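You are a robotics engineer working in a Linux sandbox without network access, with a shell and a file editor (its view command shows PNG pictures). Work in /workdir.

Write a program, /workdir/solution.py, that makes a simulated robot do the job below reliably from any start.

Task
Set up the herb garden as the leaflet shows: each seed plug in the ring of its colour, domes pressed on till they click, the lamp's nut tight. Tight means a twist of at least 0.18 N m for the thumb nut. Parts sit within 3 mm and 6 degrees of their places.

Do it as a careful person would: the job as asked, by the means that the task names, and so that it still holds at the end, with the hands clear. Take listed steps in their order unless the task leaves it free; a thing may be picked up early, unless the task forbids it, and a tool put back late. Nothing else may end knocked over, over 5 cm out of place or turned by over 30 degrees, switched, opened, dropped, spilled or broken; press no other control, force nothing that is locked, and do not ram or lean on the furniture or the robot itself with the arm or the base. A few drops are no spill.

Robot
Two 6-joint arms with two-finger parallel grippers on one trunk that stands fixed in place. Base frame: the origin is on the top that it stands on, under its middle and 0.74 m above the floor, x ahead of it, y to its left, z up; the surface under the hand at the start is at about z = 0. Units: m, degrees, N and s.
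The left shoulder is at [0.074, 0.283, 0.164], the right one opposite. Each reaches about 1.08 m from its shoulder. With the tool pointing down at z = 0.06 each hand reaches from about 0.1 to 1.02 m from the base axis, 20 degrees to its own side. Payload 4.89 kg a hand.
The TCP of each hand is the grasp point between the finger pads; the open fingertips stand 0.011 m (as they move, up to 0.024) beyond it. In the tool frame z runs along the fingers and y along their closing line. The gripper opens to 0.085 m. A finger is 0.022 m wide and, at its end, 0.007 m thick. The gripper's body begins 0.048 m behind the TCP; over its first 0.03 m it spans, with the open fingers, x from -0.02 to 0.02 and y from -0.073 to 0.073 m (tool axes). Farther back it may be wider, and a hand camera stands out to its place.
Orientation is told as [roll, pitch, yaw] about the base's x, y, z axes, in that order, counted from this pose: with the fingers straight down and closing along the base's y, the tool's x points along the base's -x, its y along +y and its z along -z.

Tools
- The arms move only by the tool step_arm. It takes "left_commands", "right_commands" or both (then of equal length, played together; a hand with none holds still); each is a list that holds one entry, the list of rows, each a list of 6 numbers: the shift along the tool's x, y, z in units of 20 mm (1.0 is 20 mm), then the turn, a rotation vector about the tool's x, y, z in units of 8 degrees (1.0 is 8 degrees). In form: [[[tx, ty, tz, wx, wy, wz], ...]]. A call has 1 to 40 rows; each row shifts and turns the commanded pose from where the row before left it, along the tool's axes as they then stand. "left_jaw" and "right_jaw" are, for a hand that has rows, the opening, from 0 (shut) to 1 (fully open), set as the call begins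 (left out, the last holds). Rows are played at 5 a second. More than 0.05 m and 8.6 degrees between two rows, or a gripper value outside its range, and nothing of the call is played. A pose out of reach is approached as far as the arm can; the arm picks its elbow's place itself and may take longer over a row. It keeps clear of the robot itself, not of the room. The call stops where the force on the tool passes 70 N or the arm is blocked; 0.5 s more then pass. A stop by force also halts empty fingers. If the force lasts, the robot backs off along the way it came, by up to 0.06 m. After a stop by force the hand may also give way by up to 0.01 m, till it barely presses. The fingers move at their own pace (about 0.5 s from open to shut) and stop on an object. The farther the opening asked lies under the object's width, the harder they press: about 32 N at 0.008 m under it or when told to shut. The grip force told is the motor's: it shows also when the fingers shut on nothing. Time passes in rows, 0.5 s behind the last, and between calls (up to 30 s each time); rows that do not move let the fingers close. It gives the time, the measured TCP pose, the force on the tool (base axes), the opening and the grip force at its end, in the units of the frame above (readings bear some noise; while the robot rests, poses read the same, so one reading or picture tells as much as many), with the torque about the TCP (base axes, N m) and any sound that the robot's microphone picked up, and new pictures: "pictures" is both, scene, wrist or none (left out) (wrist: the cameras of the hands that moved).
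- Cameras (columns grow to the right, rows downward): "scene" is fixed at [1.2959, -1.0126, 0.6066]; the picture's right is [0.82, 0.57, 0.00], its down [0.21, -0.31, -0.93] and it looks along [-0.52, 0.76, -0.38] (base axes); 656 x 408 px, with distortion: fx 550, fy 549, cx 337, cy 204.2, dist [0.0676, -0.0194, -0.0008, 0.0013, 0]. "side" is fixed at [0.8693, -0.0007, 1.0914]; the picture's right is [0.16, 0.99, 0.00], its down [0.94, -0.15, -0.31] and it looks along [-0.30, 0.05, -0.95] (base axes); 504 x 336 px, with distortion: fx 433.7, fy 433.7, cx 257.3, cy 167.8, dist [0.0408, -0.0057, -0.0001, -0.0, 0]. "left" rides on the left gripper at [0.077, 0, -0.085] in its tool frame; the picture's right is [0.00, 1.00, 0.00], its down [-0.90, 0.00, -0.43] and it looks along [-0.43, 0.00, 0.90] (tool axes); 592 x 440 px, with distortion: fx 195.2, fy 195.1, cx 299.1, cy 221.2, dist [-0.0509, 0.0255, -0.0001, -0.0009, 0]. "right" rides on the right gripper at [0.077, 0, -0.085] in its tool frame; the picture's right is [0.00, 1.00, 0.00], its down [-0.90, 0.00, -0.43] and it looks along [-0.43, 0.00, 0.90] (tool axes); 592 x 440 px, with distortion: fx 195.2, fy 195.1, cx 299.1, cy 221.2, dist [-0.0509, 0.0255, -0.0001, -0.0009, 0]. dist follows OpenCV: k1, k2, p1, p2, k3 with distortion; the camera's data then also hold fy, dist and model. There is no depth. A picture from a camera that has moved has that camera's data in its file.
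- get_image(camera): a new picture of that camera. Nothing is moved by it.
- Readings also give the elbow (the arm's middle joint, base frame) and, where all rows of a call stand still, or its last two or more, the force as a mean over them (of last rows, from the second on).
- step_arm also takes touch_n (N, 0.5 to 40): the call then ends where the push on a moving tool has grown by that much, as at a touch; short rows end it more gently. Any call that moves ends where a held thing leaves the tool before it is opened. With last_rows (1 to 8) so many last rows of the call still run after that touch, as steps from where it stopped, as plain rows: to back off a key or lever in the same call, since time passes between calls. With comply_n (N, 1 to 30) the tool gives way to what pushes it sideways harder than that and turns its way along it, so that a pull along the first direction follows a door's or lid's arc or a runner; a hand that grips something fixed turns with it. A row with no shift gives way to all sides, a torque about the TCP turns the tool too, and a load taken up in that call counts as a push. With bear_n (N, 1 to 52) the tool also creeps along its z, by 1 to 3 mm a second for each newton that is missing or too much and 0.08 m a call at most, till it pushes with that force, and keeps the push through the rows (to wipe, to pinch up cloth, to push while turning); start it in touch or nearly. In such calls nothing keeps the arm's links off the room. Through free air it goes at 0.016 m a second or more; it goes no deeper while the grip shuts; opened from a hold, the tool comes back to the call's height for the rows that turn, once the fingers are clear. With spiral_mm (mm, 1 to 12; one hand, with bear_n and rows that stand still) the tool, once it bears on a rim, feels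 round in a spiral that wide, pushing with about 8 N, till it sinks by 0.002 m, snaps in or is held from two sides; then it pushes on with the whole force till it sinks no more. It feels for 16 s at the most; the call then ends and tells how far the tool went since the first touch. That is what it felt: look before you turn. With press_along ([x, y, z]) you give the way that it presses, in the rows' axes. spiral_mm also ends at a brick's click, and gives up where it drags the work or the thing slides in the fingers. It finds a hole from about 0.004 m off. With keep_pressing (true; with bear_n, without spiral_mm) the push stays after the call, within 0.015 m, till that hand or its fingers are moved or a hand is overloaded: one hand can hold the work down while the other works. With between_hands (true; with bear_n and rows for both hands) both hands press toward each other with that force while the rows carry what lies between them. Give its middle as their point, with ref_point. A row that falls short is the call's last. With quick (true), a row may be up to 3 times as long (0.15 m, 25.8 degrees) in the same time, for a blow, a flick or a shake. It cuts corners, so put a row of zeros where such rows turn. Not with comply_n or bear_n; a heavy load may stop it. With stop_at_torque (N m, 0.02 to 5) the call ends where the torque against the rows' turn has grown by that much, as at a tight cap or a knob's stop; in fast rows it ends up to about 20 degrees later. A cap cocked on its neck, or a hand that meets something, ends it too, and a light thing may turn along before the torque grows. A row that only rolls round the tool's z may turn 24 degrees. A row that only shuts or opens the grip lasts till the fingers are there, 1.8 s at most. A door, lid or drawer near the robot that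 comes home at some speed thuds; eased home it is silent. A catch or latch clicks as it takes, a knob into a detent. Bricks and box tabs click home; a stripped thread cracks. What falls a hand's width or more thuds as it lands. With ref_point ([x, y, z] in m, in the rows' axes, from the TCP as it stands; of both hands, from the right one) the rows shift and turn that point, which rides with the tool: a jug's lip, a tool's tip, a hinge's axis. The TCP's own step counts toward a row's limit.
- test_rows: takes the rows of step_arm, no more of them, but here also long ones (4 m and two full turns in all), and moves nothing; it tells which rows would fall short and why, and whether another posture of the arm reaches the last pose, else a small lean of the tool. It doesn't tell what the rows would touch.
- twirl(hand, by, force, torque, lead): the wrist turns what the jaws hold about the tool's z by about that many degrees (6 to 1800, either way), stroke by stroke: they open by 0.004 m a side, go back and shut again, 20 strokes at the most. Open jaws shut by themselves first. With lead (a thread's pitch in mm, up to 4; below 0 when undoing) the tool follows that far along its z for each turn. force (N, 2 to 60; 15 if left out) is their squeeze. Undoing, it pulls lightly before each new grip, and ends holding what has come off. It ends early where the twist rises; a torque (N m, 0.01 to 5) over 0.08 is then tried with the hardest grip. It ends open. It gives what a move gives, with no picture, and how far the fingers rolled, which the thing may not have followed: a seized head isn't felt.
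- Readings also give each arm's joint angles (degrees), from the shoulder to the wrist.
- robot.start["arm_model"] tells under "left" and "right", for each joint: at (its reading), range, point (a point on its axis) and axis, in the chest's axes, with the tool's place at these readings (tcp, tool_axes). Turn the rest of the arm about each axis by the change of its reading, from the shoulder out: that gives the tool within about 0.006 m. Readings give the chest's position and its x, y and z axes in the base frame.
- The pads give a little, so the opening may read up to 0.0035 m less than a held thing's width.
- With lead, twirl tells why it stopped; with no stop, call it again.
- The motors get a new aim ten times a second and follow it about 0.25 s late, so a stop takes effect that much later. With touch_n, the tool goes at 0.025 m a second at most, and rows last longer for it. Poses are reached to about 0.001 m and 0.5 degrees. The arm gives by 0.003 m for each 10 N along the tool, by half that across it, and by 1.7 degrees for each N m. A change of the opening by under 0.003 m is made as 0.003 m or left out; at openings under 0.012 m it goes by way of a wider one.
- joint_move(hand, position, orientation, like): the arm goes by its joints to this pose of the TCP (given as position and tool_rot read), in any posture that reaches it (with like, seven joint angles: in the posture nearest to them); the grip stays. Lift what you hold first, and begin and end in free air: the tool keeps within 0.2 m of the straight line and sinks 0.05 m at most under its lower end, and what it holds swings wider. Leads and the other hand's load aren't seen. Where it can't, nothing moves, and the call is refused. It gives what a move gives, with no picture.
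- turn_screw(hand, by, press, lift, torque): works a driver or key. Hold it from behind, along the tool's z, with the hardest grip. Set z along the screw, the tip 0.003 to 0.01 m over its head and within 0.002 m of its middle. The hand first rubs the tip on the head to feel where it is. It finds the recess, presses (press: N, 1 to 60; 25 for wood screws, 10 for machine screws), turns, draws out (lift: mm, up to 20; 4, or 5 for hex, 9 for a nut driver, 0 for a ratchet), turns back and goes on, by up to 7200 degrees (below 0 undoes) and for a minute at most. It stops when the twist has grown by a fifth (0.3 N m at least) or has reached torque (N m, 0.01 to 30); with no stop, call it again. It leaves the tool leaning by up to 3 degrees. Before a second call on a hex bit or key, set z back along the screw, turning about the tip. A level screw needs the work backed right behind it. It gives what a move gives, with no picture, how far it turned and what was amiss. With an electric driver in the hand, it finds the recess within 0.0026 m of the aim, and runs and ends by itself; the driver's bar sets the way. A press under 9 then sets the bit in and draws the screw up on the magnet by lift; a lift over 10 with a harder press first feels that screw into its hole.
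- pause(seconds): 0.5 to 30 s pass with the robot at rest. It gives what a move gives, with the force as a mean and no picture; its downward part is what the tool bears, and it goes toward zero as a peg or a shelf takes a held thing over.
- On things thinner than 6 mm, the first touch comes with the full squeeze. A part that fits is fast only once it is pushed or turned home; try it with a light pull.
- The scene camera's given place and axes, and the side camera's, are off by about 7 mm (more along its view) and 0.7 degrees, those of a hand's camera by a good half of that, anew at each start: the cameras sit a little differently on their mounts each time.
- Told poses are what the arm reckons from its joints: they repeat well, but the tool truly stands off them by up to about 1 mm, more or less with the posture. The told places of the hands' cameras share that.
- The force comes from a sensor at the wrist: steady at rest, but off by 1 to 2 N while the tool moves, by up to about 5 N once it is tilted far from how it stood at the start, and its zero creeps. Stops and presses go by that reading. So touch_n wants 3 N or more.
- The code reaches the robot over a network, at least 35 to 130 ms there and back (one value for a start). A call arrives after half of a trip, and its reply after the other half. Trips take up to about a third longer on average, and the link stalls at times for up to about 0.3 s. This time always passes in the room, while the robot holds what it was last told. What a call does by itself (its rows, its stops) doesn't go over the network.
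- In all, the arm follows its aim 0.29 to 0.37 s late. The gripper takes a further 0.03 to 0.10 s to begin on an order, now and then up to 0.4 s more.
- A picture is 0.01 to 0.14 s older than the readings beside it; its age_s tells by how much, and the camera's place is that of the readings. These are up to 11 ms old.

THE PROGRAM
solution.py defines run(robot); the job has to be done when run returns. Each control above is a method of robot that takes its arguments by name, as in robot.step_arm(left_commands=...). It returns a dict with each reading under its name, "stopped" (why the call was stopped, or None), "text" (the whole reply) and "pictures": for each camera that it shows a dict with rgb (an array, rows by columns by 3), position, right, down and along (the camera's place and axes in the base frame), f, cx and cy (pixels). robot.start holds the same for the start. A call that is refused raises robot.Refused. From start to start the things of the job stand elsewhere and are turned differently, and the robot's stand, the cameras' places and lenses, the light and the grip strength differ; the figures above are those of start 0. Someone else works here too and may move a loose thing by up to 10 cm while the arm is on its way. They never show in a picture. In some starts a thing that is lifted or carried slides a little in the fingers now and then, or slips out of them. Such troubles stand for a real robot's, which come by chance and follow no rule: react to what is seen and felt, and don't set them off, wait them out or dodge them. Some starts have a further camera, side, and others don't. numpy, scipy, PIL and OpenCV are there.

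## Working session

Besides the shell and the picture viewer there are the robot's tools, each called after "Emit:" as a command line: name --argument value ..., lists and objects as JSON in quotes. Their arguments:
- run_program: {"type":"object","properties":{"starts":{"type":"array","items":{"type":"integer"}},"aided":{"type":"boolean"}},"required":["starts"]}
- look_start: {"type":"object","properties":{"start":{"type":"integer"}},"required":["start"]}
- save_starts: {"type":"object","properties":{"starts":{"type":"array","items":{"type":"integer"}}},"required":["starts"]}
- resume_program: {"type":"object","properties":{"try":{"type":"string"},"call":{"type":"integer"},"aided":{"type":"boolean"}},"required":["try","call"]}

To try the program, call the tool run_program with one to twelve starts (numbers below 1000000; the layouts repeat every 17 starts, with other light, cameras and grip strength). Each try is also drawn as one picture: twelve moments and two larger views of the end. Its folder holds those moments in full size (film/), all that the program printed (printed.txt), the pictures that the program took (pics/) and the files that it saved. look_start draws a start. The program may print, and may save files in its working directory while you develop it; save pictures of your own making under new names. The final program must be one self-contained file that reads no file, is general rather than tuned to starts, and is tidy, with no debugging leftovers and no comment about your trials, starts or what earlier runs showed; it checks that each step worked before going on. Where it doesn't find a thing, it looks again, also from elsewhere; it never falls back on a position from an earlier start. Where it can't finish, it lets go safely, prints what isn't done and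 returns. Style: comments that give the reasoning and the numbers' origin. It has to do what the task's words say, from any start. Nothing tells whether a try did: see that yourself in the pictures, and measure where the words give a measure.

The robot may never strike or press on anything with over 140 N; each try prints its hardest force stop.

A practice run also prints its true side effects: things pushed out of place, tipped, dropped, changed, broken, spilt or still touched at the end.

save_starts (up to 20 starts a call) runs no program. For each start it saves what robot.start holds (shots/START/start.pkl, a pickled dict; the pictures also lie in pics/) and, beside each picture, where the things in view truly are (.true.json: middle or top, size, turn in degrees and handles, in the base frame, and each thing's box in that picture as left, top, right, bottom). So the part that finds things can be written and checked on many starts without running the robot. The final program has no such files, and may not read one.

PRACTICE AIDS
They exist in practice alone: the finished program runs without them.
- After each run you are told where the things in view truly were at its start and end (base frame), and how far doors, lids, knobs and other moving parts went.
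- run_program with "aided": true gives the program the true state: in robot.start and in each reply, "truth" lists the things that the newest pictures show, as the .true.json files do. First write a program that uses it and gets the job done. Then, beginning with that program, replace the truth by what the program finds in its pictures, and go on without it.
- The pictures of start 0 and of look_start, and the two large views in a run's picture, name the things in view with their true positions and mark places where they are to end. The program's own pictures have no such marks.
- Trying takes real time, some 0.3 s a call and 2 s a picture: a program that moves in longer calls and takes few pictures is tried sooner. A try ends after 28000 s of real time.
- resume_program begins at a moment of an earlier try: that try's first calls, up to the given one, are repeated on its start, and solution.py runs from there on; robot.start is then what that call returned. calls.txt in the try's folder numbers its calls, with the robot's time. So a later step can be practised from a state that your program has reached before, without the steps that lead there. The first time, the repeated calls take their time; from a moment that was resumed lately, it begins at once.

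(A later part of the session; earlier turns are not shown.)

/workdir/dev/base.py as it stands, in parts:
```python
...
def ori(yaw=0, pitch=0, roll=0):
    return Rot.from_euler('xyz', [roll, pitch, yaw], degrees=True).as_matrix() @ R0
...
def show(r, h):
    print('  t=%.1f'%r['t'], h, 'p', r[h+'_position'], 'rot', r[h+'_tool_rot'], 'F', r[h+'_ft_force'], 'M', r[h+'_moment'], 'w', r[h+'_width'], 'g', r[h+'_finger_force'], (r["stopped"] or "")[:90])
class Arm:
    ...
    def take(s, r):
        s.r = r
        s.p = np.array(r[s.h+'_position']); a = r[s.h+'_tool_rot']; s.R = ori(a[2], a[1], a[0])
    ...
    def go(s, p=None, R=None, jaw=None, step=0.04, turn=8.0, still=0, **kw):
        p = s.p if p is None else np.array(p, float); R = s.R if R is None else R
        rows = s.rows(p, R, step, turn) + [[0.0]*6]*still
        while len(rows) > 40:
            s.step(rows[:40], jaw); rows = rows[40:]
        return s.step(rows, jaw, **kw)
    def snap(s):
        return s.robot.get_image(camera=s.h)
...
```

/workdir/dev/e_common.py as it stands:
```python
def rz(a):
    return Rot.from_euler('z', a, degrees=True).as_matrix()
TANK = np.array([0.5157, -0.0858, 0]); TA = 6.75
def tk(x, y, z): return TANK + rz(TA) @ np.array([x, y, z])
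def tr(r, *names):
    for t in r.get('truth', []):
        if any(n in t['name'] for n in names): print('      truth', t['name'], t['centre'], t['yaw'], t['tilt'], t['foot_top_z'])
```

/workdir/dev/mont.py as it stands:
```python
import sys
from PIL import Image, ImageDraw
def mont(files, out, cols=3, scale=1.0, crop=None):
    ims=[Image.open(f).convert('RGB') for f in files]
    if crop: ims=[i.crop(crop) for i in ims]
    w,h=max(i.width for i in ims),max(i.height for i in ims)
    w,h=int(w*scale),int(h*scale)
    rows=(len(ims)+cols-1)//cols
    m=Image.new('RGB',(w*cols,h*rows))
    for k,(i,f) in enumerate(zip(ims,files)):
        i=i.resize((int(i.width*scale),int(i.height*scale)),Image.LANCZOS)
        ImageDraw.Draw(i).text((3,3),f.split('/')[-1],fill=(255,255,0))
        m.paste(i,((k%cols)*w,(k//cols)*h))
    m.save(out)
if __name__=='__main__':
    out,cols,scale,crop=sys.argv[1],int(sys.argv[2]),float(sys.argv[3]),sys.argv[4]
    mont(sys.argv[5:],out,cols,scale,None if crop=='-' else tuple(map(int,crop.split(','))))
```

Emit:
resume_program --try "runs/003_start0" --call 28 --aided true

```text
start 0: the program ran to its end; ended at 51 s after 4 calls; force stops 0; side effects: none; picture: runs/004_start0/film.png
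truly, at the start (base frame, m): herb tank middle [0.515, -0.074, 0.038], turned 7.0 degrees; planting deck middle [0.44, -0.315, 0.016], turned 90.0 degrees; net basket middle [0.537, -0.405, 0.035], turned 90.0 degrees; basil seed plug middle [0.636, 0.336, 0.04], turned 89.0 degrees; net basket middle [0.537, -0.315, 0.035], turned 90.0 degrees; chive seed plug middle [0.634, 0.201, 0.04], turned 89.0 degrees; net basket middle [0.537, -0.225, 0.035], turned 90.0 degrees; catnip seed plug middle [0.635, 0.268, 0.04], turned 89.0 degrees; lamp post middle [0.566, 0.303, 0.022], turned 179.0 degrees; grow lamp middle [0.465, 0.305, 0.019], turned 89.0 degrees; clear dome middle [0.613, -0.405, 0.023], turned 90.0 degrees; clear dome middle [0.613, -0.315, 0.023], turned 90.0 degrees; clear dome middle [0.613, -0.225, 0.023], turned 90.0 degrees; thumb nut middle [0.638, 0.401, 0.013], turned 89.0 degrees; herb garden tray middle [0.515, -0.315, 0.008], turned 90.0 degrees; herb garden tray middle [0.544, 0.303, 0.009], turned 89.0 degrees
truly, at the end (base frame, m): herb tank middle [0.515, -0.074, 0.038], turned 7.0 degrees; planting deck middle [0.516, -0.086, 0.079], turned 7.0 degrees; net basket middle [0.537, -0.405, 0.035], turned 90.0 degrees; basil seed plug middle [0.636, 0.336, 0.04], turned 89.0 degrees; net basket middle [0.537, -0.315, 0.035], turned 90.0 degrees; chive seed plug middle [0.634, 0.201, 0.04], turned 89.0 degrees; net basket middle [0.537, -0.225, 0.035], turned 90.0 degrees; catnip seed plug middle [0.635, 0.268, 0.04], turned 89.0 degrees; lamp post middle [0.566, 0.303, 0.022], turned 179.0 degrees; grow lamp middle [0.465, 0.305, 0.019], turned 89.0 degrees; clear dome middle [0.613, -0.405, 0.023], turned 90.0 degrees; clear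 dome middle [0.613, -0.315, 0.023], turned 90.0 degrees; clear dome middle [0.613, -0.225, 0.023], turned 90.0 degrees; thumb nut middle [0.638, 0.401, 0.013], turned 89.0 degrees; herb garden tray middle [0.515, -0.315, 0.008], turned 90.0 degrees; herb garden tray middle [0.544, 0.303, 0.009], turned 89.0 degrees
s at the shoulder); short by 0.002 m and 40.0 degrees; another posture of the arm reaches the last pose)
{'stopped': None, 'text': 'every row is in reach', 'every row is in reach': '', 'truth': [{'name': 'herb tank', 'centre': [0.515, -0.074, 0.038], 'size': [0.26, 0.133, 0.075], 'yaw': 7.0, 'tilt': 0, 'foot_top_z': [0.0, 0.075]}, {'name': 'planting deck', 'centre': [0.516, -0.086, 0.079], 'size': [0.26, 0.11, 0.021], 'yaw': 7.0, 'tilt': 0, 'foot_top_z': [0.068, 0.089]}, {'name': 'net basket', 'centre': [0.537, -0.405, 0.035], 'size': [0.052, 0.052, 0.059], 'yaw': 90.0, 'tilt': 0, 'foot_top_z': [0.005, 0.064]}, {'name': 'basil seed plug', 'centre': [0.636, 0.336, 0.04], 'size': [0.035, 0.035, 0.07], 'yaw': 89.0, 'tilt': 0, 'foot_top_z': [0.005, 0.075]}, {'name': 'net basket', 'centre': [0.537, -0.315, 0.035], 'size': [0.052, 0.052, 0.059], 'yaw': 90.0, 'tilt': 0, 'foot_top_z': [0.005, 0.064]}, {'name': 'chive seed plug', 'centre': [0.634, 0.201, 0.04], 'size': [0.035, 0.035, 0.07], 'yaw': 89.0, 'tilt': 0, 'foot_top_z': [0.005, 0.075]}, {'name': 'net basket', 'centre': [0.537, -0.225, 0.035], 'size': [0.052, 0.052, 0.059], 'yaw': 90.0, 'tilt': 0, 'foot_top_z': [0.005, 0.064]}, {'name': 'catnip seed plug', 'centre': [0.635, 0.268, 0.04], 'size': [0.035, 0.035, 0.07], 'yaw': 89.0, 'tilt': 0, 'foot_top_z': [0.005, 0.075]}, {'name': 'lamp post', 'centre': [0.566, 0.303, 0.022], 'size': [0.022, 0.014, 0.227], 'yaw': 179.0, 'tilt': 90, 'foot_top_z': [0.015, 0.029]},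 {'name': 'grow lamp', 'centre': [0.465, 0.305, 0.019], 'size': [0.22, 0.093, 0.028], 'yaw': 89.0, 'tilt': 0, 'foot_top_z': [0.005, 0.033]}, {'name': 'clear dome', 'centre': [0.613, -0.405, 0.023], 'size': [0.048, 0.048, 0.036], 'yaw': 90.0, 'tilt': 0, 'foot_top_z': [0.005, 0.041]}, {'name': 'clear dome', 'centre': [0.613, -0.315, 0.023], 'size': [0.048, 0.048, 0.036], 'yaw': 90.0, 'tilt': 0, 'foot_top_z': [0.005, 0.041]}, {'name': 'clear dome', 'centre': [0.613, -0.225, 0.023], 'size': [0.048, 0.048, 0.036], 'yaw': 90.0, 'tilt': 0, 'foot_top_z': [0.005, 0.041]}, {'name': 'thumb nut', 'centre': [0.638, 0.401, 0.013], 'size': [0.029, 0.029, 0.016], 'yaw': 89.0, 'tilt': 0, 'foot_top_z': [0.005, 0.021]}, {'name': 'herb garden tray', 'centre': [0.515, -0.315, 0.008], 'size': [0.29, 0.29, 0.016], 'yaw': 90.0, 'tilt': 0, 'foot_top_z': [0.0, 0.016]}, {'name': 'herb garden tray', 'centre': [0.544, 0.303, 0.009], 'size': [0.29, 0.29, 0.017], 'yaw': 89.0, 'tilt': 0, 'foot_top_z': [0.0, 0.017]}], 'pictures': {}}
```

```bash
cd /workdir; ls runs
```

```text
002_start0
003_start0
004_start0
```

```bash
cd /workdir/dev; head -c 600 ../runs/004_start0/printed.txt; cat > e3.py <<'EOF'
def run(robot):
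    A = Arm(robot, 'right')
    for z in (0.15, 0.13, 0.11, 0.10, 0.09, 0.08, 0.066):
        A.go([0.5362, -0.4047, z], ori(90), step=0.02, still=2, touch_n=3)
        r = A.snap()
        print([t['centre'] for t in r['truth'] if 'basket' in t['name']])
EOF
cat base.py e_common.py e3.py > ../solution.py
```

```text
dict_keys(['stopped', 'text', 't', 'left_position', 'left_tool_rot', 'left_ft_force', 'left_moment', 'left_width', 'left_finger_force', 'left_joint angles', 'left_elbow', 'right_position', 'right_tool_rot', 'right_ft_force', 'right_moment', 'right_width', 'right_finger_force', 'right_joint angles', 'right_elbow', "right joints allow a turn about the tool's z of", 'chest position', 'chest axes', 'truth', 'pictures', 'arm_model']) []
      truth net basket [0.537, -0.405, 0.035] 90.0 0 [0.005, 0.064]
      truth net basket [0.537, -0.315, 0.035] 90.0 0 [0.005, 0.064]
      truth net basket [0.53
```

Emit:
resume_program --try "runs/003_start0" --call 28 --aided true

```text
start 0: the program ran to its end; ended at 63 s after 14 calls; force stops 0; side effects: herbs basket0 is still touched; picture: runs/005_start0/film.png
truly, at the start (base frame, m): herb tank middle [0.515, -0.074, 0.038], turned 7.0 degrees; planting deck middle [0.44, -0.315, 0.016], turned 90.0 degrees; net basket middle [0.537, -0.405, 0.035], turned 90.0 degrees; basil seed plug middle [0.636, 0.336, 0.04], turned 89.0 degrees; net basket middle [0.537, -0.315, 0.035], turned 90.0 degrees; chive seed plug middle [0.634, 0.201, 0.04], turned 89.0 degrees; net basket middle [0.537, -0.225, 0.035], turned 90.0 degrees; catnip seed plug middle [0.635, 0.268, 0.04], turned 89.0 degrees; lamp post middle [0.566, 0.303, 0.022], turned 179.0 degrees; grow lamp middle [0.465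, 0.305, 0.019], turned 89.0 degrees; clear dome middle [0.613, -0.405, 0.023], turned 90.0 degrees; clear dome middle [0.613, -0.315, 0.023], turned 90.0 degrees; clear dome middle [0.613, -0.225, 0.023], turned 90.0 degrees; thumb nut middle [0.638, 0.401, 0.013], turned 89.0 degrees; herb garden tray middle [0.515, -0.315, 0.008], turned 90.0 degrees; herb garden tray middle [0.544, 0.303, 0.009], turned 89.0 degrees
truly, at the end (base frame, m): herb tank middle [0.515, -0.074, 0.038], turned 7.0 degrees; planting deck middle [0.516, -0.086, 0.079], turned 7.0 degrees; net basket middle [0.472, -0.38, 0.035], turned 90.0 degrees; basil seed plug middle [0.636, 0.336, 0.04], turned 89.0 degrees; net basket middle [0.537, -0.315, 0.035], turned 90.0 degrees; chive seed plug middle [0.634, 0.201, 0.04], turned 89.0 degrees; net basket middle [0.537, -0.225, 0.035], turned 90.0 degrees; catnip seed plug middle [0.635, 0.268, 0.04], turned 89.0 degrees; lamp post middle [0.566, 0.303, 0.022], turned 179.0 degrees; grow lamp middle [0.465, 0.305, 0.019], turned 89.0 degrees; clear dome middle [0.613, -0.405, 0.023], turned 90.0 degrees; clear dome middle [0.613, -0.315, 0.023], turned 90.0 degrees; clear dome middle [0.613, -0.225, 0.023], turned 90.0 degrees; thumb nut middle [0.638, 0.401, 0.013], turned 89.0 degrees; herb garden tray middle [0.515, -0.315, 0.008], turned 90.0 degrees; herb garden tray middle [0.544, 0.303, 0.009], turned 89.0 degrees
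  t=52.5 right p [0.536, -0.4043, 0.1497] rot [-0.1, 0.2, 90.0] F [-0.3, 0.3, -0.6] M [-0.05, -0.01, 0.02] w 0.0704 g 0.0 
[[0.537, -0.405, 0.035], [0.537, -0.315, 0.035], [0.537, -0.225, 0.035]]
  t=54.5 right p [0.5363, -0.4045, 0.1302] rot [0.2, -0.2, 90.0] F [-0.3, -0.1, 0.0] M [0.01, -0.04, 0.02] w 0.0704 g 0.1 
[[0.472, -0.38, 0.035], [0.537, -0.315, 0.035], [0.537, -0.225, 0.035]]
  t=56.5 right p [0.5364, -0.4048, 0.1103] rot [0.0, 0.2, 90.0] F [0.3, 0.6, 0.4] M [-0.08, 0.06, 0.02] w 0.0704 g 0.0 
[[0.472, -0.38, 0.035], [0.537, -0.315, 0.035], [0.537, -0.225, 0.035]]
  t=58.2 right p [0.5363, -0.4048, 0.0994] rot [-0.4, -0.1, 90.0] F [0.2, 0.3, 0.5] M [-0.05, 0.04, 0.02] w 0.0704 g 0.0 
[[0.472, -0.38, 0.035], [0.537, -0.315, 0.035], [0.537, -0.225, 0.035]]
  t=59.8 right p [0.5363, -0.4048, 0.0903] rot [0.0, 0.2, 90.0] F [0.3, 0.0, 0.3] M [0.01, 0.07, 0.03] w 0.0704 g 0.0 
[[0.472, -0.38, 0.035], [0.537, -0.315, 0.035], [0.537, -0.225, 0.035]]
  t=61.5 right p [0.5358, -0.4042, 0.0797] rot [0.3, -0.2, 90.0] F [0.1, 0.4, -0.1] M [-0.07, 0.03, 0.02] w 0.0704 g 0.0 
[[0.472, -0.38, 0.035], [0.537, -0.315, 0.035], [0.537, -0.225, 0.035]]
  t=63.1 right p [0.5364, -0.405, 0.0684] rot [0.3, 0.0, 90.0] F [0.7, 0.2, 0.9] M [-0.02, 0.13, 0.01] w 0.0704 g 0.3 stopped in row 3 (right hand): the force on the tool changed by as much as was asked; the 
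[[0.472, -0.38, 0.035], [0.537, -0.315, 0.035], [0.537, -0.225, 0.035]]
```

```bash
cd /workdir; ls runs
```

```text
002_start0
003_start0
004_start0
005_start0
```

```bash
cd /workdir/dev; cat > e4.py <<'EOF'
def hold(a, n, th):
    th = np.radians(th); z = -(np.sin(th)*a + np.cos(th)*n); x = -np.cos(th)*a + np.sin(th)*n
    return np.column_stack([x, np.cross(z, x), z])
def run(robot):
    L, A = Arm(robot, 'left'), Arm(robot, 'right')
    Z = np.array([0, 0, 1.0])
    a = rz(88.85) @ [1, 0, 0]
    R = hold(a, Z, 60)
    c = np.array([0.5659, 0.303, 0.024]) + 0.028*a
    g = c - R[:, 2]*0.014
    L.go(g + [0, 0, 0.12], R, jaw=0.045, still=1)
    L.go(g + [0, 0, 0.03], R, still=1, step=0.02); L.snap(); robot.get_image(camera='scene')
    L.go(g, R, step=0.003, touch_n=5)
    L.go(jaw=0, still=4); tr(L.snap(), 'post')
    L.go(L.p + [0, 0, 0.1], step=0.015, still=2); tr(L.snap(), 'post')
    n = rz(TA) @ [0, 1, 0]
    R2 = hold(Z, n, 60)
    def tcp(zf): return tk(0, 0.066, zf + 0.1415) + 0.002*n - R2[:, 2]*0.014
    L.go([0.55, 0.2, 0.30], R2, turn=5, step=0.02); 
    L.go(tcp(0.12), R2, still=2, step=0.025); tr(L.snap(), 'post')
    L.go(tcp(0.083), R2, still=2, step=0.01); tr(L.snap(), 'post', 'tank'); robot.get_image(camera='scene')
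    L.go(tcp(0.0), R2, step=0.0025, touch_n=4); tr(L.snap(), 'post', 'tank')
    L.go(still=4, bear_n=6, press_along=[float(v) for v in L.R.T @ -Z]); tr(L.snap(), 'post', 'tank')
    L.go(still=4, bear_n=15, spiral_mm=3, press_along=[float(v) for v in L.R.T @ -Z]); tr(L.snap(), 'post', 'tank')
    L.go(jaw=0.045, still=3)
    L.go(L.p - 0.08*L.R[:, 2], step=0.02, still=2); tr(L.snap(), 'post', 'tank')
EOF
cat base.py e_common.py e4.py > ../solution.py
```

```text
(no output)
```

Emit:
resume_program --try "runs/003_start0" --call 141 --aided true

```text
start 0: the program ran to its end; ended at 330 s after 24 calls; force stops 0; side effects: none; picture: runs/006_start0/film.png
truly, at the start (base frame, m): herb tank middle [0.515, -0.074, 0.038], turned 7.0 degrees; planting deck middle [0.44, -0.315, 0.016], turned 90.0 degrees; net basket middle [0.537, -0.405, 0.035], turned 90.0 degrees; basil seed plug middle [0.636, 0.336, 0.04], turned 89.0 degrees; net basket middle [0.537, -0.315, 0.035], turned 90.0 degrees; chive seed plug middle [0.634, 0.201, 0.04], turned 89.0 degrees; net basket middle [0.537, -0.225, 0.035], turned 90.0 degrees; catnip seed plug middle [0.635, 0.268, 0.04], turned 89.0 degrees; lamp post middle [0.566, 0.303, 0.022], turned 179.0 degrees; grow lamp middle [0.465, 0.305, 0.019], turned 89.0 degrees; clear dome middle [0.613, -0.405, 0.023], turned 90.0 degrees; clear dome middle [0.613, -0.315, 0.023], turned 90.0 degrees; clear dome middle [0.613, -0.225, 0.023], turned 90.0 degrees; thumb nut middle [0.638, 0.401, 0.013], turned 89.0 degrees; herb garden tray middle [0.515, -0.315, 0.008], turned 90.0 degrees; herb garden tray middle [0.544, 0.303, 0.009], turned 89.0 degrees
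truly, at the end (base frame, m): herb tank middle [0.511, -0.073, 0.038], turned 3.0 degrees; planting deck middle [0.512, -0.084, 0.079], turned 3.0 degrees; net basket middle [0.492, -0.368, 0.027], turned 84.0 degrees; basil seed plug middle [0.43, -0.083, 0.04], turned -179.0 degrees; net basket middle [0.511, -0.078, 0.074], turned 4.0 degrees; chive seed plug middle [0.511, -0.078, 0.083], turned 177.0 degrees; net basket middle [0.591, -0.074, 0.074], turned 3.0 degrees; catnip seed plug middle [0.591, -0.074, 0.083], turned -179.0 degrees; lamp post middle [0.508, -0.018, 0.139], turned 3.0 degrees; grow lamp middle [0.465, 0.305, 0.019], turned 89.0 degrees; clear dome middle [0.433, -0.082, 0.107], turned 8.0 degrees; clear dome middle [0.511, -0.078, 0.116], turned 3.0 degrees; clear dome middle [0.591, -0.074, 0.116], turned 2.0 degrees; thumb nut middle [0.638, 0.401, 0.013], turned 89.0 degrees; herb garden tray middle [0.515, -0.315, 0.008], turned 90.0 degrees; herb garden leaflet middle [0.237, -0.106, 0.133], turned 99.0 degrees
t=280.2 left p [0.567, 0.3424, 0.0616] rot [-0.8, 60.1, 88.5] F [0.8, 0.2, -3.7] M [-0.43, 0.0, -0.09] w 0.0448 g 0.0 
  t=283.4 left p [0.567, 0.3437, 0.0313] rot [-0.1, 59.8, 88.5] F [1.3, 0.7, -4.1] M [-0.53, 0.04, -0.16] w 0.0448 g 0.0 
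  t=285.4 left p [0.5669, 0.3437, 0.0314] rot [0.0, 59.9, 88.6] F [0.9, 0.5, -4.1] M [-0.55, 0.02, -0.09] w 0.022 g 31.6 
      truth lamp post [0.567, 0.303, 0.022] 179.0 90 [0.015, 0.029]
  t=288.0 left p [0.5673, 0.3443, 0.1322] rot [0.0, 59.7, 88.6] F [1.0, 0.4, -4.7] M [-0.46, 0.02, -0.15] w 0.022 g 31.7 
      truth lamp post [0.567, 0.303, 0.123] 179.0 90 [0.115, 0.13]
  t=295.8 left p [0.5507, 0.2006, 0.3005] rot [-0.1, -30.3, -83.4] F [1.4, 0.0, -3.6] M [-0.21, 0.11, -0.11] w 0.022 g 32.0 
  t=298.8 left p [0.5069, -0.0113, 0.2733] rot [-0.1, -30.3, -83.3] F [0.8, 0.5, -3.7] M [-0.28, 0.04, -0.05] w 0.022 g 32.3 
      truth lamp post [0.508, -0.021, 0.233] 6.0 0 [0.119, 0.347]
  t=300.8 left p [0.5067, -0.0107, 0.2373] rot [0.3, -30.0, -83.0] F [0.3, -0.1, -3.2] M [-0.16, -0.02, 0.0] w 0.022 g 31.7 
      truth herb tank [0.515, -0.074, 0.038] 7.0 0 [0.0, 0.075]
      truth lamp post [0.508, -0.021, 0.197] 7.0 0 [0.083, 0.31]
  t=306.9 left p [0.507, -0.0108, 0.1791] rot [0.3, -29.9, -83.5] F [0.7, 0.4, -1.3] M [-0.21, 0.07, -0.04] w 0.022 g 31.7 stopped in row 26 (left hand): the force on the tool changed by as much as was asked; the 
      truth herb tank [0.515, -0.074, 0.038] 7.0 0 [0.0, 0.075]
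      truth lamp post [0.509, -0.02, 0.139] 6.0 0 [0.025, 0.252]
  t=308.7 left p [0.5067, -0.0108, 0.1791] rot [0.4, -30.0, -83.6] F [0.8, 1.1, 4.8] M [-0.17, 0.06, -0.04] w 0.022 g 31.8 
      truth herb tank [0.515, -0.074, 0.038] 7.0 0 [0.0, 0.075]
      truth lamp post [0.508, -0.02, 0.139] 6.0 0 [0.025, 0.252]
  t=325.7 left p [0.5092, -0.0096, 0.1792] rot [-0.6, -29.7, -87.0] F [-7.4, 2.6, 5.2] M [-0.04, 0.27, -0.02] w 0.022 g 31.1 
     ['the left tool went since the first touch: [0.0024, 0.0013, -0.0002]']
      truth herb tank [0.511, -0.073, 0.038] 3.0 0 [0.0, 0.075]
      truth lamp post [0.509, -0.019, 0.139] 3.0 1 [0.025, 0.252]
  t=328.4 left p [0.5092, -0.0097, 0.1791] rot [-0.5, -29.7, -87.0] F [0.1, 0.1, -2.8] M [-0.22, -0.03, -0.01] w 0.0452 g 0.0 
  t=330.4 left p [0.5082, 0.0297, 0.2446] rot [0.2, -29.9, -86.9] F [1.0, 0.0, -3.3] M [-0.2, 0.06, -0.06] w 0.0452 g 0.0 
      truth herb tank [0.511, -0.073, 0.038] 3.0 0 [0.0, 0.075]
      truth lamp post [0.508, -0.018, 0.139] 3.0 0 [0.025, 0.252]
```

```bash
cd /workdir; cat runs/006_start0/printed.txt; ls runs/006_start0/pics/*.png; python3 dev/mont.py tmp/a.png 3 0.85 - runs/006_start0/pics/*.png
```

```text
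  t=278.2 left p [0.5668, 0.3436, 0.1505] rot [0.5, 59.9, 89.2] F [1.1, 0.3, -3.6] M [-0.43, 0.02, -0.13] w 0.0452 g 0.1 
  t=280.2 left p [0.567, 0.3424, 0.0616] rot [-0.8, 60.1, 88.5] F [0.8, 0.2, -3.7] M [-0.43, 0.0, -0.09] w 0.0448 g 0.0 
  t=283.4 left p [0.567, 0.3437, 0.0313] rot [-0.1, 59.8, 88.5] F [1.3, 0.7, -4.1] M [-0.53, 0.04, -0.16] w 0.0448 g 0.0 
  t=285.4 left p [0.5669, 0.3437, 0.0314] rot [0.0, 59.9, 88.6] F [0.9, 0.5, -4.1] M [-0.55, 0.02, -0.09] w 0.022 g 31.6 
      truth lamp post [0.567, 0.303, 0.022] 179.0 90 [0.015, 0.029]
  t=288.0 left p [0.5673, 0.3443, 0.1322] rot [0.0, 59.7, 88.6] F [1.0, 0.4, -4.7] M [-0.46, 0.02, -0.15] w 0.022 g 31.7 
      truth lamp post [0.567, 0.303, 0.123] 179.0 90 [0.115, 0.13]
  t=295.8 left p [0.5507, 0.2006, 0.3005] rot [-0.1, -30.3, -83.4] F [1.4, 0.0, -3.6] M [-0.21, 0.11, -0.11] w 0.022 g 32.0 
  t=298.8 left p [0.5069, -0.0113, 0.2733] rot [-0.1, -30.3, -83.3] F [0.8, 0.5, -3.7] M [-0.28, 0.04, -0.05] w 0.022 g 32.3 
      truth lamp post [0.508, -0.021, 0.233] 6.0 0 [0.119, 0.347]
  t=300.8 left p [0.5067, -0.0107, 0.2373] rot [0.3, -30.0, -83.0] F [0.3, -0.1, -3.2] M [-0.16, -0.02, 0.0] w 0.022 g 31.7 
      truth herb tank [0.515, -0.074, 0.038] 7.0 0 [0.0, 0.075]
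      truth lamp post [0.508, -0.021, 0.197] 7.0 0 [0.083, 0.31]
  t=306.9 left p [0.507, -0.0108, 0.1791] rot [0.3, -29.9, -83.5] F [0.7, 0.4, -1.3] M [-0.21, 0.07, -0.04] w 0.022 g 31.7 stopped in row 26 (left hand): the force on the tool changed by as much as was asked; the 
      truth herb tank [0.515, -0.074, 0.038] 7.0 0 [0.0, 0.075]
      truth lamp post [0.509, -0.02, 0.139] 6.0 0 [0.025, 0.252]
  t=308.7 left p [0.5067, -0.0108, 0.1791] rot [0.4, -30.0, -83.6] F [0.8, 1.1, 4.8] M [-0.17, 0.06, -0.04] w 0.022 g 31.8 
      truth herb tank [0.515, -0.074, 0.038] 7.0 0 [0.0, 0.075]
      truth lamp post [0.508, -0.02, 0.139] 6.0 0 [0.025, 0.252]
  t=325.7 left p [0.5092, -0.0096, 0.1792] rot [-0.6, -29.7, -87.0] F [-7.4, 2.6, 5.2] M [-0.04, 0.27, -0.02] w 0.022 g 31.1 
     ['the left tool went since the first touch: [0.0024, 0.0013, -0.0002]']
      truth herb tank [0.511, -0.073, 0.038] 3.0 0 [0.0, 0.075]
      truth lamp post [0.509, -0.019, 0.139] 3.0 1 [0.025, 0.252]
  t=328.4 left p [0.5092, -0.0097, 0.1791] rot [-0.5, -29.7, -87.0] F [0.1, 0.1, -2.8] M [-0.22, -0.03, -0.01] w 0.0452 g 0.0 
  t=330.4 left p [0.5082, 0.0297, 0.2446] rot [0.2, -29.9, -86.9] F [1.0, 0.0, -3.3] M [-0.2, 0.06, -0.06] w 0.0452 g 0.0 
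      truth herb tank [0.511, -0.073, 0.038] 3.0 0 [0.0, 0.075]
      truth lamp post [0.508, -0.018, 0.139] 3.0 0 [0.025, 0.252]
runs/006_start0/pics/179_left.png
runs/006_start0/pics/180_scene.png
runs/006_start0/pics/183_left.png
runs/006_start0/pics/185_left.png
runs/006_start0/pics/189_left.png
runs/006_start0/pics/191_left.png
runs/006_start0/pics/192_scene.png
runs/006_start0/pics/194_left.png
runs/006_start0/pics/196_left.png
runs/006_start0/pics/199_left.png
runs/006_start0/pics/202_left.png
```

```bash
cd /workdir; P=runs/006_start0/pics; python3 dev/mont.py tmp/a.png 3 0.85 - $P/179_left.png $P/180_scene.png $P/185_left.png $P/189_left.png $P/191_left.png $P/192_scene.png $P/194_left.png $P/202_left.png; cat > dev/e5.py <<'EOF'
def run(robot):
    L, A = Arm(robot, 'left'), Arm(robot, 'right')
    print([t for t in robot.start['truth'] if 'leaf' in t['name']])
    L.go(jaw=0.045, still=3)
    L.go(L.p - 0.13*L.R[:, 2], step=0.02, still=2)
    L.go([0.5, 0.2, 0.32], ori(-90))
    def lp(x, y, z): return np.array([0.465, 0.305, 0]) + rz(88.85) @ [x, y, z]
    L.go(lp(0, 0.0025, 0.15), ori(-1.15), jaw=0.055, still=1)
    L.go(lp(0, 0.0025, 0.065), ori(-1.15), step=0.02, still=1); L.snap()
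    L.go(lp(0, 0.0025, 0.038), ori(-1.15), step=0.003, touch_n=5)
    L.go(jaw=0, still=4); tr(L.snap(), 'grow')
    L.go(L.p + [0, 0, 0.27], step=0.02, still=2); tr(L.snap(), 'grow')
    def at(z): return tk(0, 0.0665 - 0.031 + 0.0025, z)
    L.go(at(0.305), ori(TA - 90), step=0.025, turn=5, still=2); tr(L.snap(), 'grow', 'post')
    L.go(at(0.29), ori(TA - 90), step=0.01, still=2); tr(L.snap(), 'grow', 'post'); robot.get_image(camera='scene')
    L.go(at(0.235), ori(TA - 90), step=0.0025, touch_n=4); tr(L.snap(), 'grow', 'post')
    L.go(still=4, bear_n=6); tr(L.snap(), 'grow', 'post')
    L.go(jaw=0.055, still=3)
    L.go(L.p + [0, 0, 0.05], step=0.02, still=2); tr(L.snap(), 'grow', 'post')
    L.go([0.6, 0.3, 0.31], ori(-45))
    c = np.array([0.638, 0.401, 0])
    L.go(c + [0, 0, 0.08], ori(0), still=2); L.snap()
    L.go(c + [0, 0, 0.033], ori(0), step=0.003, touch_n=5)
    L.go(jaw=0, still=4); tr(L.snap(), 'nut')
    L.go(L.p + [0, 0, 0.27], step=0.025, still=2); tr(L.snap(), 'nut')
    L.go(tk(0, 0.0665, 0.295), ori(TA - 90), step=0.025, still=2); tr(L.snap(), 'nut', 'post')
    L.go(tk(0, 0.0665, 0.26), ori(TA - 90), step=0.002, touch_n=4); tr(L.snap(), 'nut', 'post')
EOF
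cd dev; cat base.py e_common.py e5.py > ../solution.py; cat ../runs/006_start0/calls.txt | tail -12
```

```text
154 300.8 s step_arm
155 300.9 s get_image
156 301.0 s get_image
157 306.9 s step_arm
158 306.9 s get_image
159 308.7 s step_arm
160 308.8 s get_image
161 325.7 s step_arm
162 325.8 s get_image
163 328.4 s step_arm
164 330.4 s step_arm
165 330.4 s get_image
```

View /workdir/tmp/a.png

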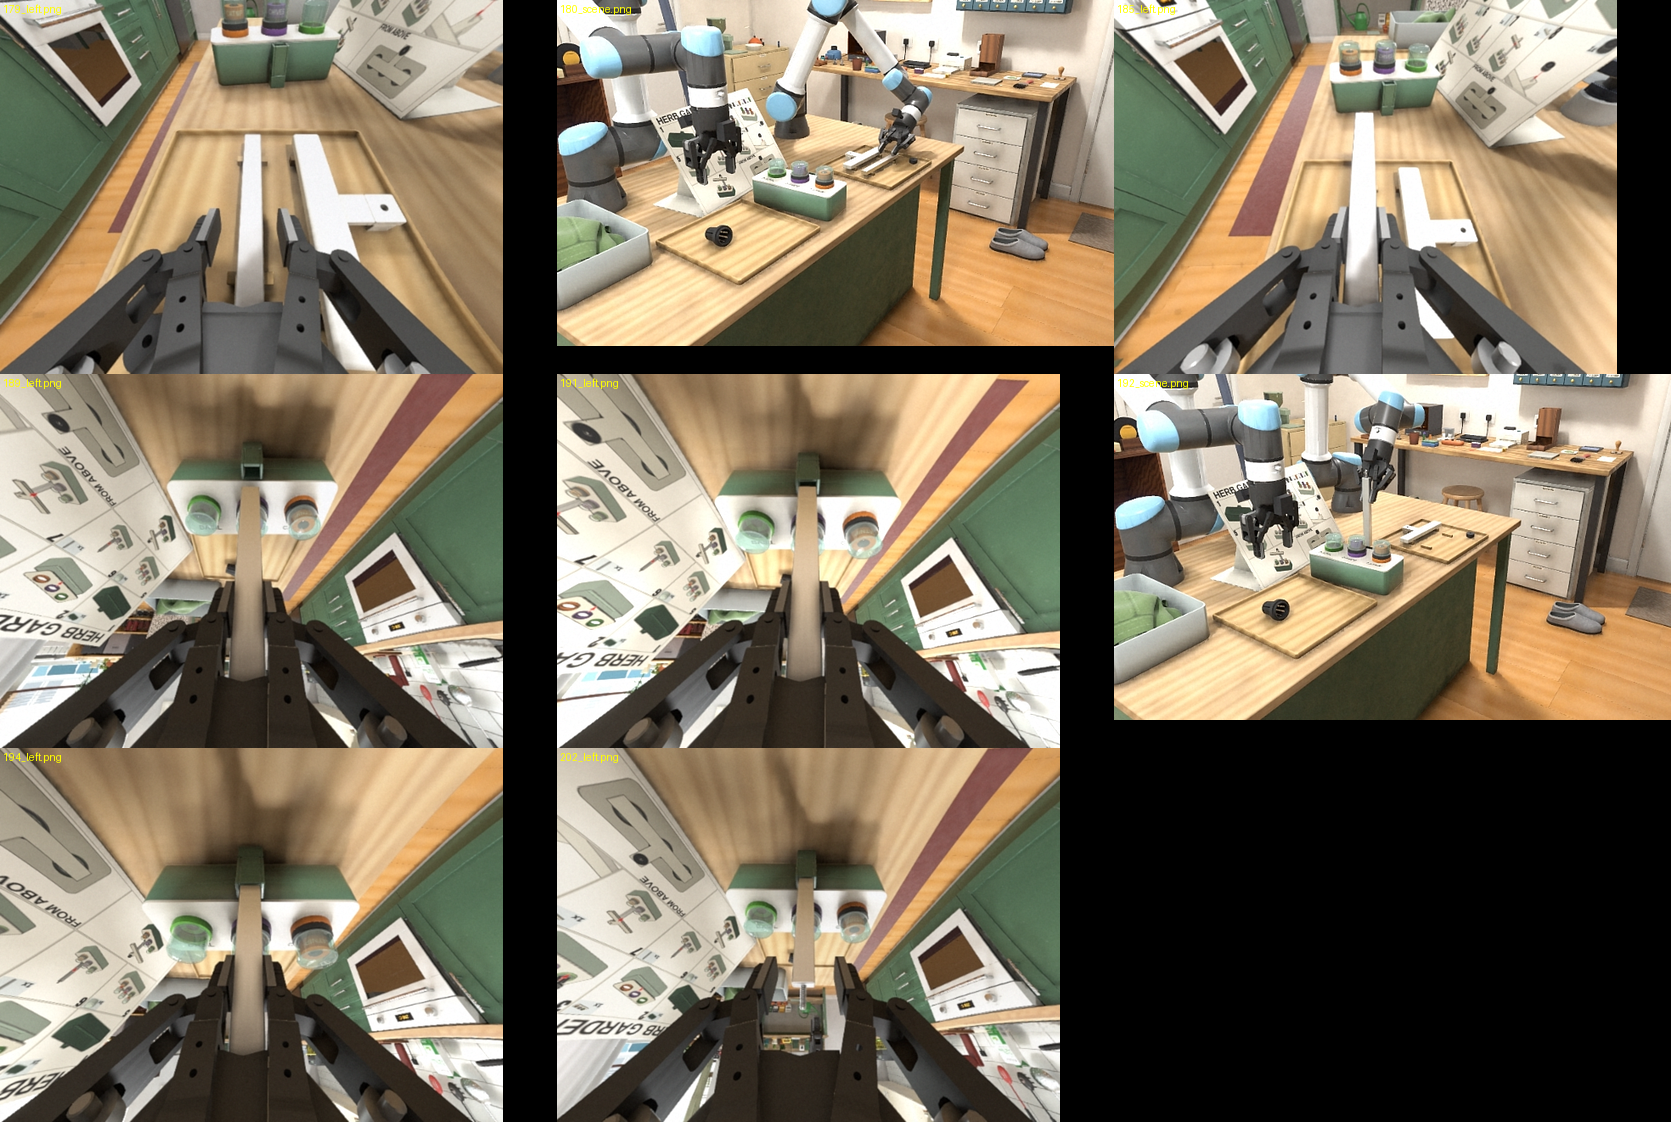

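Emit:
resume_program --try "runs/006_start0" --call 160 --aided true

```text
start 0: the program ran to its end; ended at 369 s after 35 calls; force stops 0; side effects: herbs nut is still touched; picture: runs/007_start0/film.png
truly, at the start (base frame, m): herb tank middle [0.515, -0.074, 0.038], turned 7.0 degrees; planting deck middle [0.44, -0.315, 0.016], turned 90.0 degrees; net basket middle [0.537, -0.405, 0.035], turned 90.0 degrees; basil seed plug middle [0.636, 0.336, 0.04], turned 89.0 degrees; net basket middle [0.537, -0.315, 0.035], turned 90.0 degrees; chive seed plug middle [0.634, 0.201, 0.04], turned 89.0 degrees; net basket middle [0.537, -0.225, 0.035], turned 90.0 degrees; catnip seed plug middle [0.635, 0.268, 0.04], turned 89.0 degrees; lamp post middle [0.566, 0.303, 0.022], turned 179.0 degrees; grow lamp middle [0.465, 0.305, 0.019], turned 89.0 degrees; clear dome middle [0.613, -0.405, 0.023], turned 90.0 degrees; clear dome middle [0.613, -0.315, 0.023], turned 90.0 degrees; clear dome middle [0.613, -0.225, 0.023], turned 90.0 degrees; thumb nut middle [0.638, 0.401, 0.013], turned 89.0 degrees; herb garden tray middle [0.515, -0.315, 0.008], turned 90.0 degrees; herb garden tray middle [0.544, 0.303, 0.009], turned 89.0 degrees
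truly, at the end (base frame, m): herb tank middle [0.515, -0.074, 0.038], turned 7.0 degrees; planting deck middle [0.517, -0.086, 0.079], turned 7.0 degrees; net basket middle [0.492, -0.368, 0.027], turned 84.0 degrees; basil seed plug middle [0.435, -0.09, 0.04], turned -175.0 degrees; net basket middle [0.516, -0.079, 0.074], turned 8.0 degrees; chive seed plug middle [0.515, -0.079, 0.083], turned -179.0 degrees; net basket middle [0.595, -0.07, 0.074], turned 7.0 degrees; catnip seed plug middle [0.595, -0.07, 0.083], turned -175.0 degrees; lamp post middle [0.509, -0.021, 0.139], turned 7.0 degrees; grow lamp middle [0.513, -0.053, 0.226], turned 7.0 degrees; clear dome middle [0.437, -0.089, 0.107], turned 12.0 degrees; clear dome middle [0.516, -0.079, 0.116], turned 7.0 degrees; clear dome middle [0.595, -0.07, 0.116], turned 7.0 degrees; thumb nut middle [0.508, -0.019, 0.26], turned 5.0 degrees; herb garden tray middle [0.515, -0.315, 0.008], turned 90.0 degrees; herb garden leaflet middle [0.237, -0.106, 0.133], turned 99.0 degrees
.0, -83.4] F [0.8, -0.1, -0.5] M [0.03, 0.11, 0.03] w 0.0308 g 32.1 
      truth lamp post [0.509, -0.02, 0.139] 7.0 0 [0.025, 0.252]
      truth grow lamp [0.512, -0.05, 0.272] 7.0 0 [0.257, 0.286]
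  t=340.3 left p [0.5121, -0.0484, 0.2472] rot [-0.1, 0.2, -83.4] F [0.7, 0.3, 0.3] M [-0.01, 0.12, 0.01] w 0.0308 g 31.7 stopped in row 21 (left hand): the force on the tool changed by as much as was asked; the 
      truth lamp post [0.509, -0.02, 0.139] 7.0 0 [0.025, 0.252]
      truth grow lamp [0.513, -0.051, 0.228] 7.0 0 [0.214, 0.242]
  t=342.1 left p [0.512, -0.0484, 0.2473] rot [0.1, -0.1, -83.4] F [0.6, -0.1, 4.6] M [0.1, 0.2, 0.02] w 0.0308 g 31.5 
      truth lamp post [0.509, -0.02, 0.139] 7.0 0 [0.025, 0.252]
      truth grow lamp [0.513, -0.051, 0.228] 7.0 0 [0.214, 0.242]
  t=344.4 left p [0.5119, -0.0483, 0.2473] rot [0.1, -0.1, -83.4] F [0.7, 0.1, -0.1] M [-0.05, 0.1, 0.01] w 0.0547 g 0.0 
  t=346.1 left p [0.5118, -0.0482, 0.2948] rot [0.0, -0.1, -83.4] F [0.6, -0.1, -0.6] M [0.0, 0.08, 0.03] w 0.0547 g 0.0 
      truth lamp post [0.509, -0.021, 0.139] 7.0 1 [0.025, 0.252]
      truth grow lamp [0.513, -0.053, 0.226] 7.0 4 [0.209, 0.244]
  t=348.7 left p [0.598, 0.3013, 0.3102] rot [0.0, -0.1, -44.7] F [0.1, -0.2, -0.5] M [0.01, 0.0, 0.03] w 0.0547 g 0.1 
  t=351.3 left p [0.6381, 0.4007, 0.0796] rot [0.0, 0.1, -0.1] F [0.1, 0.0, -0.1] M [-0.01, -0.02, 0.03] w 0.0547 g 0.0 
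  t=355.3 left p [0.6382, 0.4006, 0.0334] rot [0.2, -0.1, 0.2] F [0.3, 0.1, 0.2] M [-0.04, 0.05, 0.03] w 0.0547 g 0.1 
  t=357.5 left p [0.6382, 0.4006, 0.0334] rot [0.2, -0.1, 0.2] F [0.7, 0.0, 0.2] M [-0.01, 0.1, 0.04] w 0.0288 g 32.2 
      truth thumb nut [0.638, 0.401, 0.013] 89.0 0 [0.005, 0.021]
  t=360.9 left p [0.6369, 0.4012, 0.3026] rot [0.2, -0.1, 0.2] F [0.1, 0.2, -1.1] M [-0.04, 0.02, 0.02] w 0.0288 g 31.3 
      truth thumb nut [0.636, 0.401, 0.282] 89.0 0 [0.274, 0.291]
  t=365.7 left p [0.5078, -0.0197, 0.2957] rot [0.0, -0.2, -83.3] F [0.7, 0.1, -0.6] M [-0.04, 0.09, 0.03] w 0.0288 g 32.2 
      truth lamp post [0.509, -0.021, 0.139] 7.0 1 [0.025, 0.252]
      truth thumb nut [0.508, -0.019, 0.275] 5.0 0 [0.267, 0.283]
  t=368.5 left p [0.5079, -0.0197, 0.28] rot [0.0, -0.2, -83.3] F [0.1, 0.3, 0.4] M [-0.04, 0.01, 0.02] w 0.0288 g 31.5 stopped in row 11 (left hand): the force on the tool changed by as much as was asked; the 
      truth lamp post [0.509, -0.021, 0.139] 7.0 1 [0.025, 0.252]
      truth thumb nut [0.508, -0.019, 0.26] 5.0 0 [0.252, 0.268]
```

```bash
cd /workdir; head -c 2500 runs/007_start0/printed.txt; python3 dev/mont.py tmp/a.png 4 0.7 - runs/007_start0/pics/*.png; tail -3 runs/007_start0/calls.txt
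```

```text
[{'name': 'herb garden leaflet', 'centre': [0.237, -0.106, 0.133], 'size': [0.42, 0.193, 0.265], 'yaw': 99.0, 'tilt': 0, 'foot_top_z': [0.0, 0.265]}]
  t=310.9 left p [0.5068, -0.0107, 0.1792] rot [0.4, -30.0, -83.6] F [0.6, 0.3, -2.2] M [-0.19, 0.02, -0.02] w 0.0452 g 0.0 
  t=313.5 left p [0.4994, 0.0535, 0.2887] rot [0.2, -29.6, -83.5] F [0.8, 0.1, -3.1] M [-0.21, 0.04, -0.06] w 0.0452 g 0.1 
  t=315.1 left p [0.5002, 0.1999, 0.32] rot [-0.2, -0.5, -90.1] F [0.4, 0.4, 0.2] M [-0.05, 0.05, 0.01] w 0.0452 g 0.0 
  t=318.5 left p [0.4626, 0.3057, 0.1507] rot [0.3, 0.1, -0.8] F [0.5, -0.6, 0.4] M [0.08, 0.07, 0.04] w 0.0553 g 0.1 
  t=320.4 left p [0.4626, 0.3053, 0.0649] rot [-0.1, -0.1, -1.4] F [0.6, 0.2, 0.1] M [-0.03, 0.08, 0.03] w 0.0553 g 0.1 
  t=323.1 left p [0.4629, 0.3053, 0.038] rot [-0.1, -0.1, -1.4] F [0.5, 0.1, -0.1] M [-0.01, 0.08, 0.02] w 0.0553 g 0.1 
  t=325.0 left p [0.4629, 0.3053, 0.0383] rot [-0.1, -0.1, -1.4] F [0.8, -0.1, 0.2] M [0.0, 0.13, 0.02] w 0.0308 g 31.9 
      truth grow lamp [0.465, 0.305, 0.019] 89.0 0 [0.005, 0.033]
  t=329.0 left p [0.462, 0.3048, 0.3076] rot [-0.1, 0.0, -1.4] F [0.5, 0.2, -1.1] M [-0.04, 0.08, 0.0] w 0.0308 g 32.2 
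      truth grow lamp [0.464, 0.304, 0.289] 89.0 0 [0.275, 0.303]
  t=333.7 left p [0.5126, -0.0481, 0.3035] rot [0.2, 0.2, -82.9] F [0.3, 0.0, -1.0] M [0.01, 0.04, 0.02] w 0.0308 g 32.3 
      truth lamp post [0.509, -0.02, 0.139] 7.0 0 [0.025, 0.252]
      truth grow lamp [0.513, -0.05, 0.284] 7.0 0 [0.269, 0.299]
  t=335.3 left p [0.5118, -0.0478, 0.2909] rot [-0.2, 0.0, -83.4] F [0.8, -0.1, -0.5] M [0.03, 0.11, 0.03] w 0.0308 g 32.1 
      truth lamp post [0.509, -0.02, 0.139] 7.0 0 [0.025, 0.252]
      truth grow lamp [0.512, -0.05, 0.272] 7.0 0 [0.257, 0.286]
  t=340.3 left p [0.5121, -0.0484, 0.2472] rot [-0.1, 0.2, -83.4] F [0.7, 0.3, 0.3] M [-0.01, 0.12, 0.01] w 0.0308 g 31.7 stopped in row 21 (left hand): the force on the tool changed by as much as was asked; the 
      truth lamp post [0.509, -0.02, 0.139] 7.0 0 [0.025, 0.252]
      truth grow lamp [0.513, -0.051, 0.228] 7.0 0 [0.214, 0.242]
  t=342.1 left p [0.512, -0.0484, 0.2473] rot [0.1, -0.1, -83.4] F [0.6, -0.1, 4.6] M [0.1, 0.2, 0.02] w 0.0308 g 31.5 
      truth lamp post [0.509, -0.02, 0.139] 7.0 0 [0.025, 0.252]
      truth grow lamp [0.513, -0.051, 0.228] 7.0 0 [0.214, 0.242]
  t=344.4 left p [0.5119, -0.0483, 0.2473] rot [0.1, -0.1, -83.4] F [0.7, 0.1, -0.1] M [-0.05, 0.1, 0.01] w 0.0547 g 0.0 
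  t=346.1 left p [0.5118193 365.8 s get_image
194 368.5 s step_arm
195 368.6 s get_image
```

View /workdir/tmp/a.png

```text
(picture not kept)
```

```bash
cd /workdir/dev; cat > e6.py <<'EOF'
def run(robot):
    L, A = Arm(robot, 'left'), Arm(robot, 'right')
    L.go(L.p + [0, 0, 0.004])
    L.go([0.5088, -0.0222, 0.284], ori(TA - 90), still=2)
    L.go([0.5088, -0.0222, 0.27], ori(TA - 90), step=0.001, touch_n=4); tr(L.snap(), 'nut', 'post')
    L.go(still=3, bear_n=4); tr(L.snap(), 'nut', 'post')
    for i in range(5):
        r = robot.twirl(hand='left', by=1800 if i else 360, force=15, torque=0.25, lead=1.0)
        L.take(r); show(r, 'left'); print([l for l in r['text'].split('\n') if not l.startswith(('left_','right_','chest','t:'))])
        tr(L.snap(), 'nut', 'post', 'grow', 'tank')
        if r['stopped']: break
EOF
cat base.py e_common.py e6.py > ../solution.py
```

```text
(no output)
```

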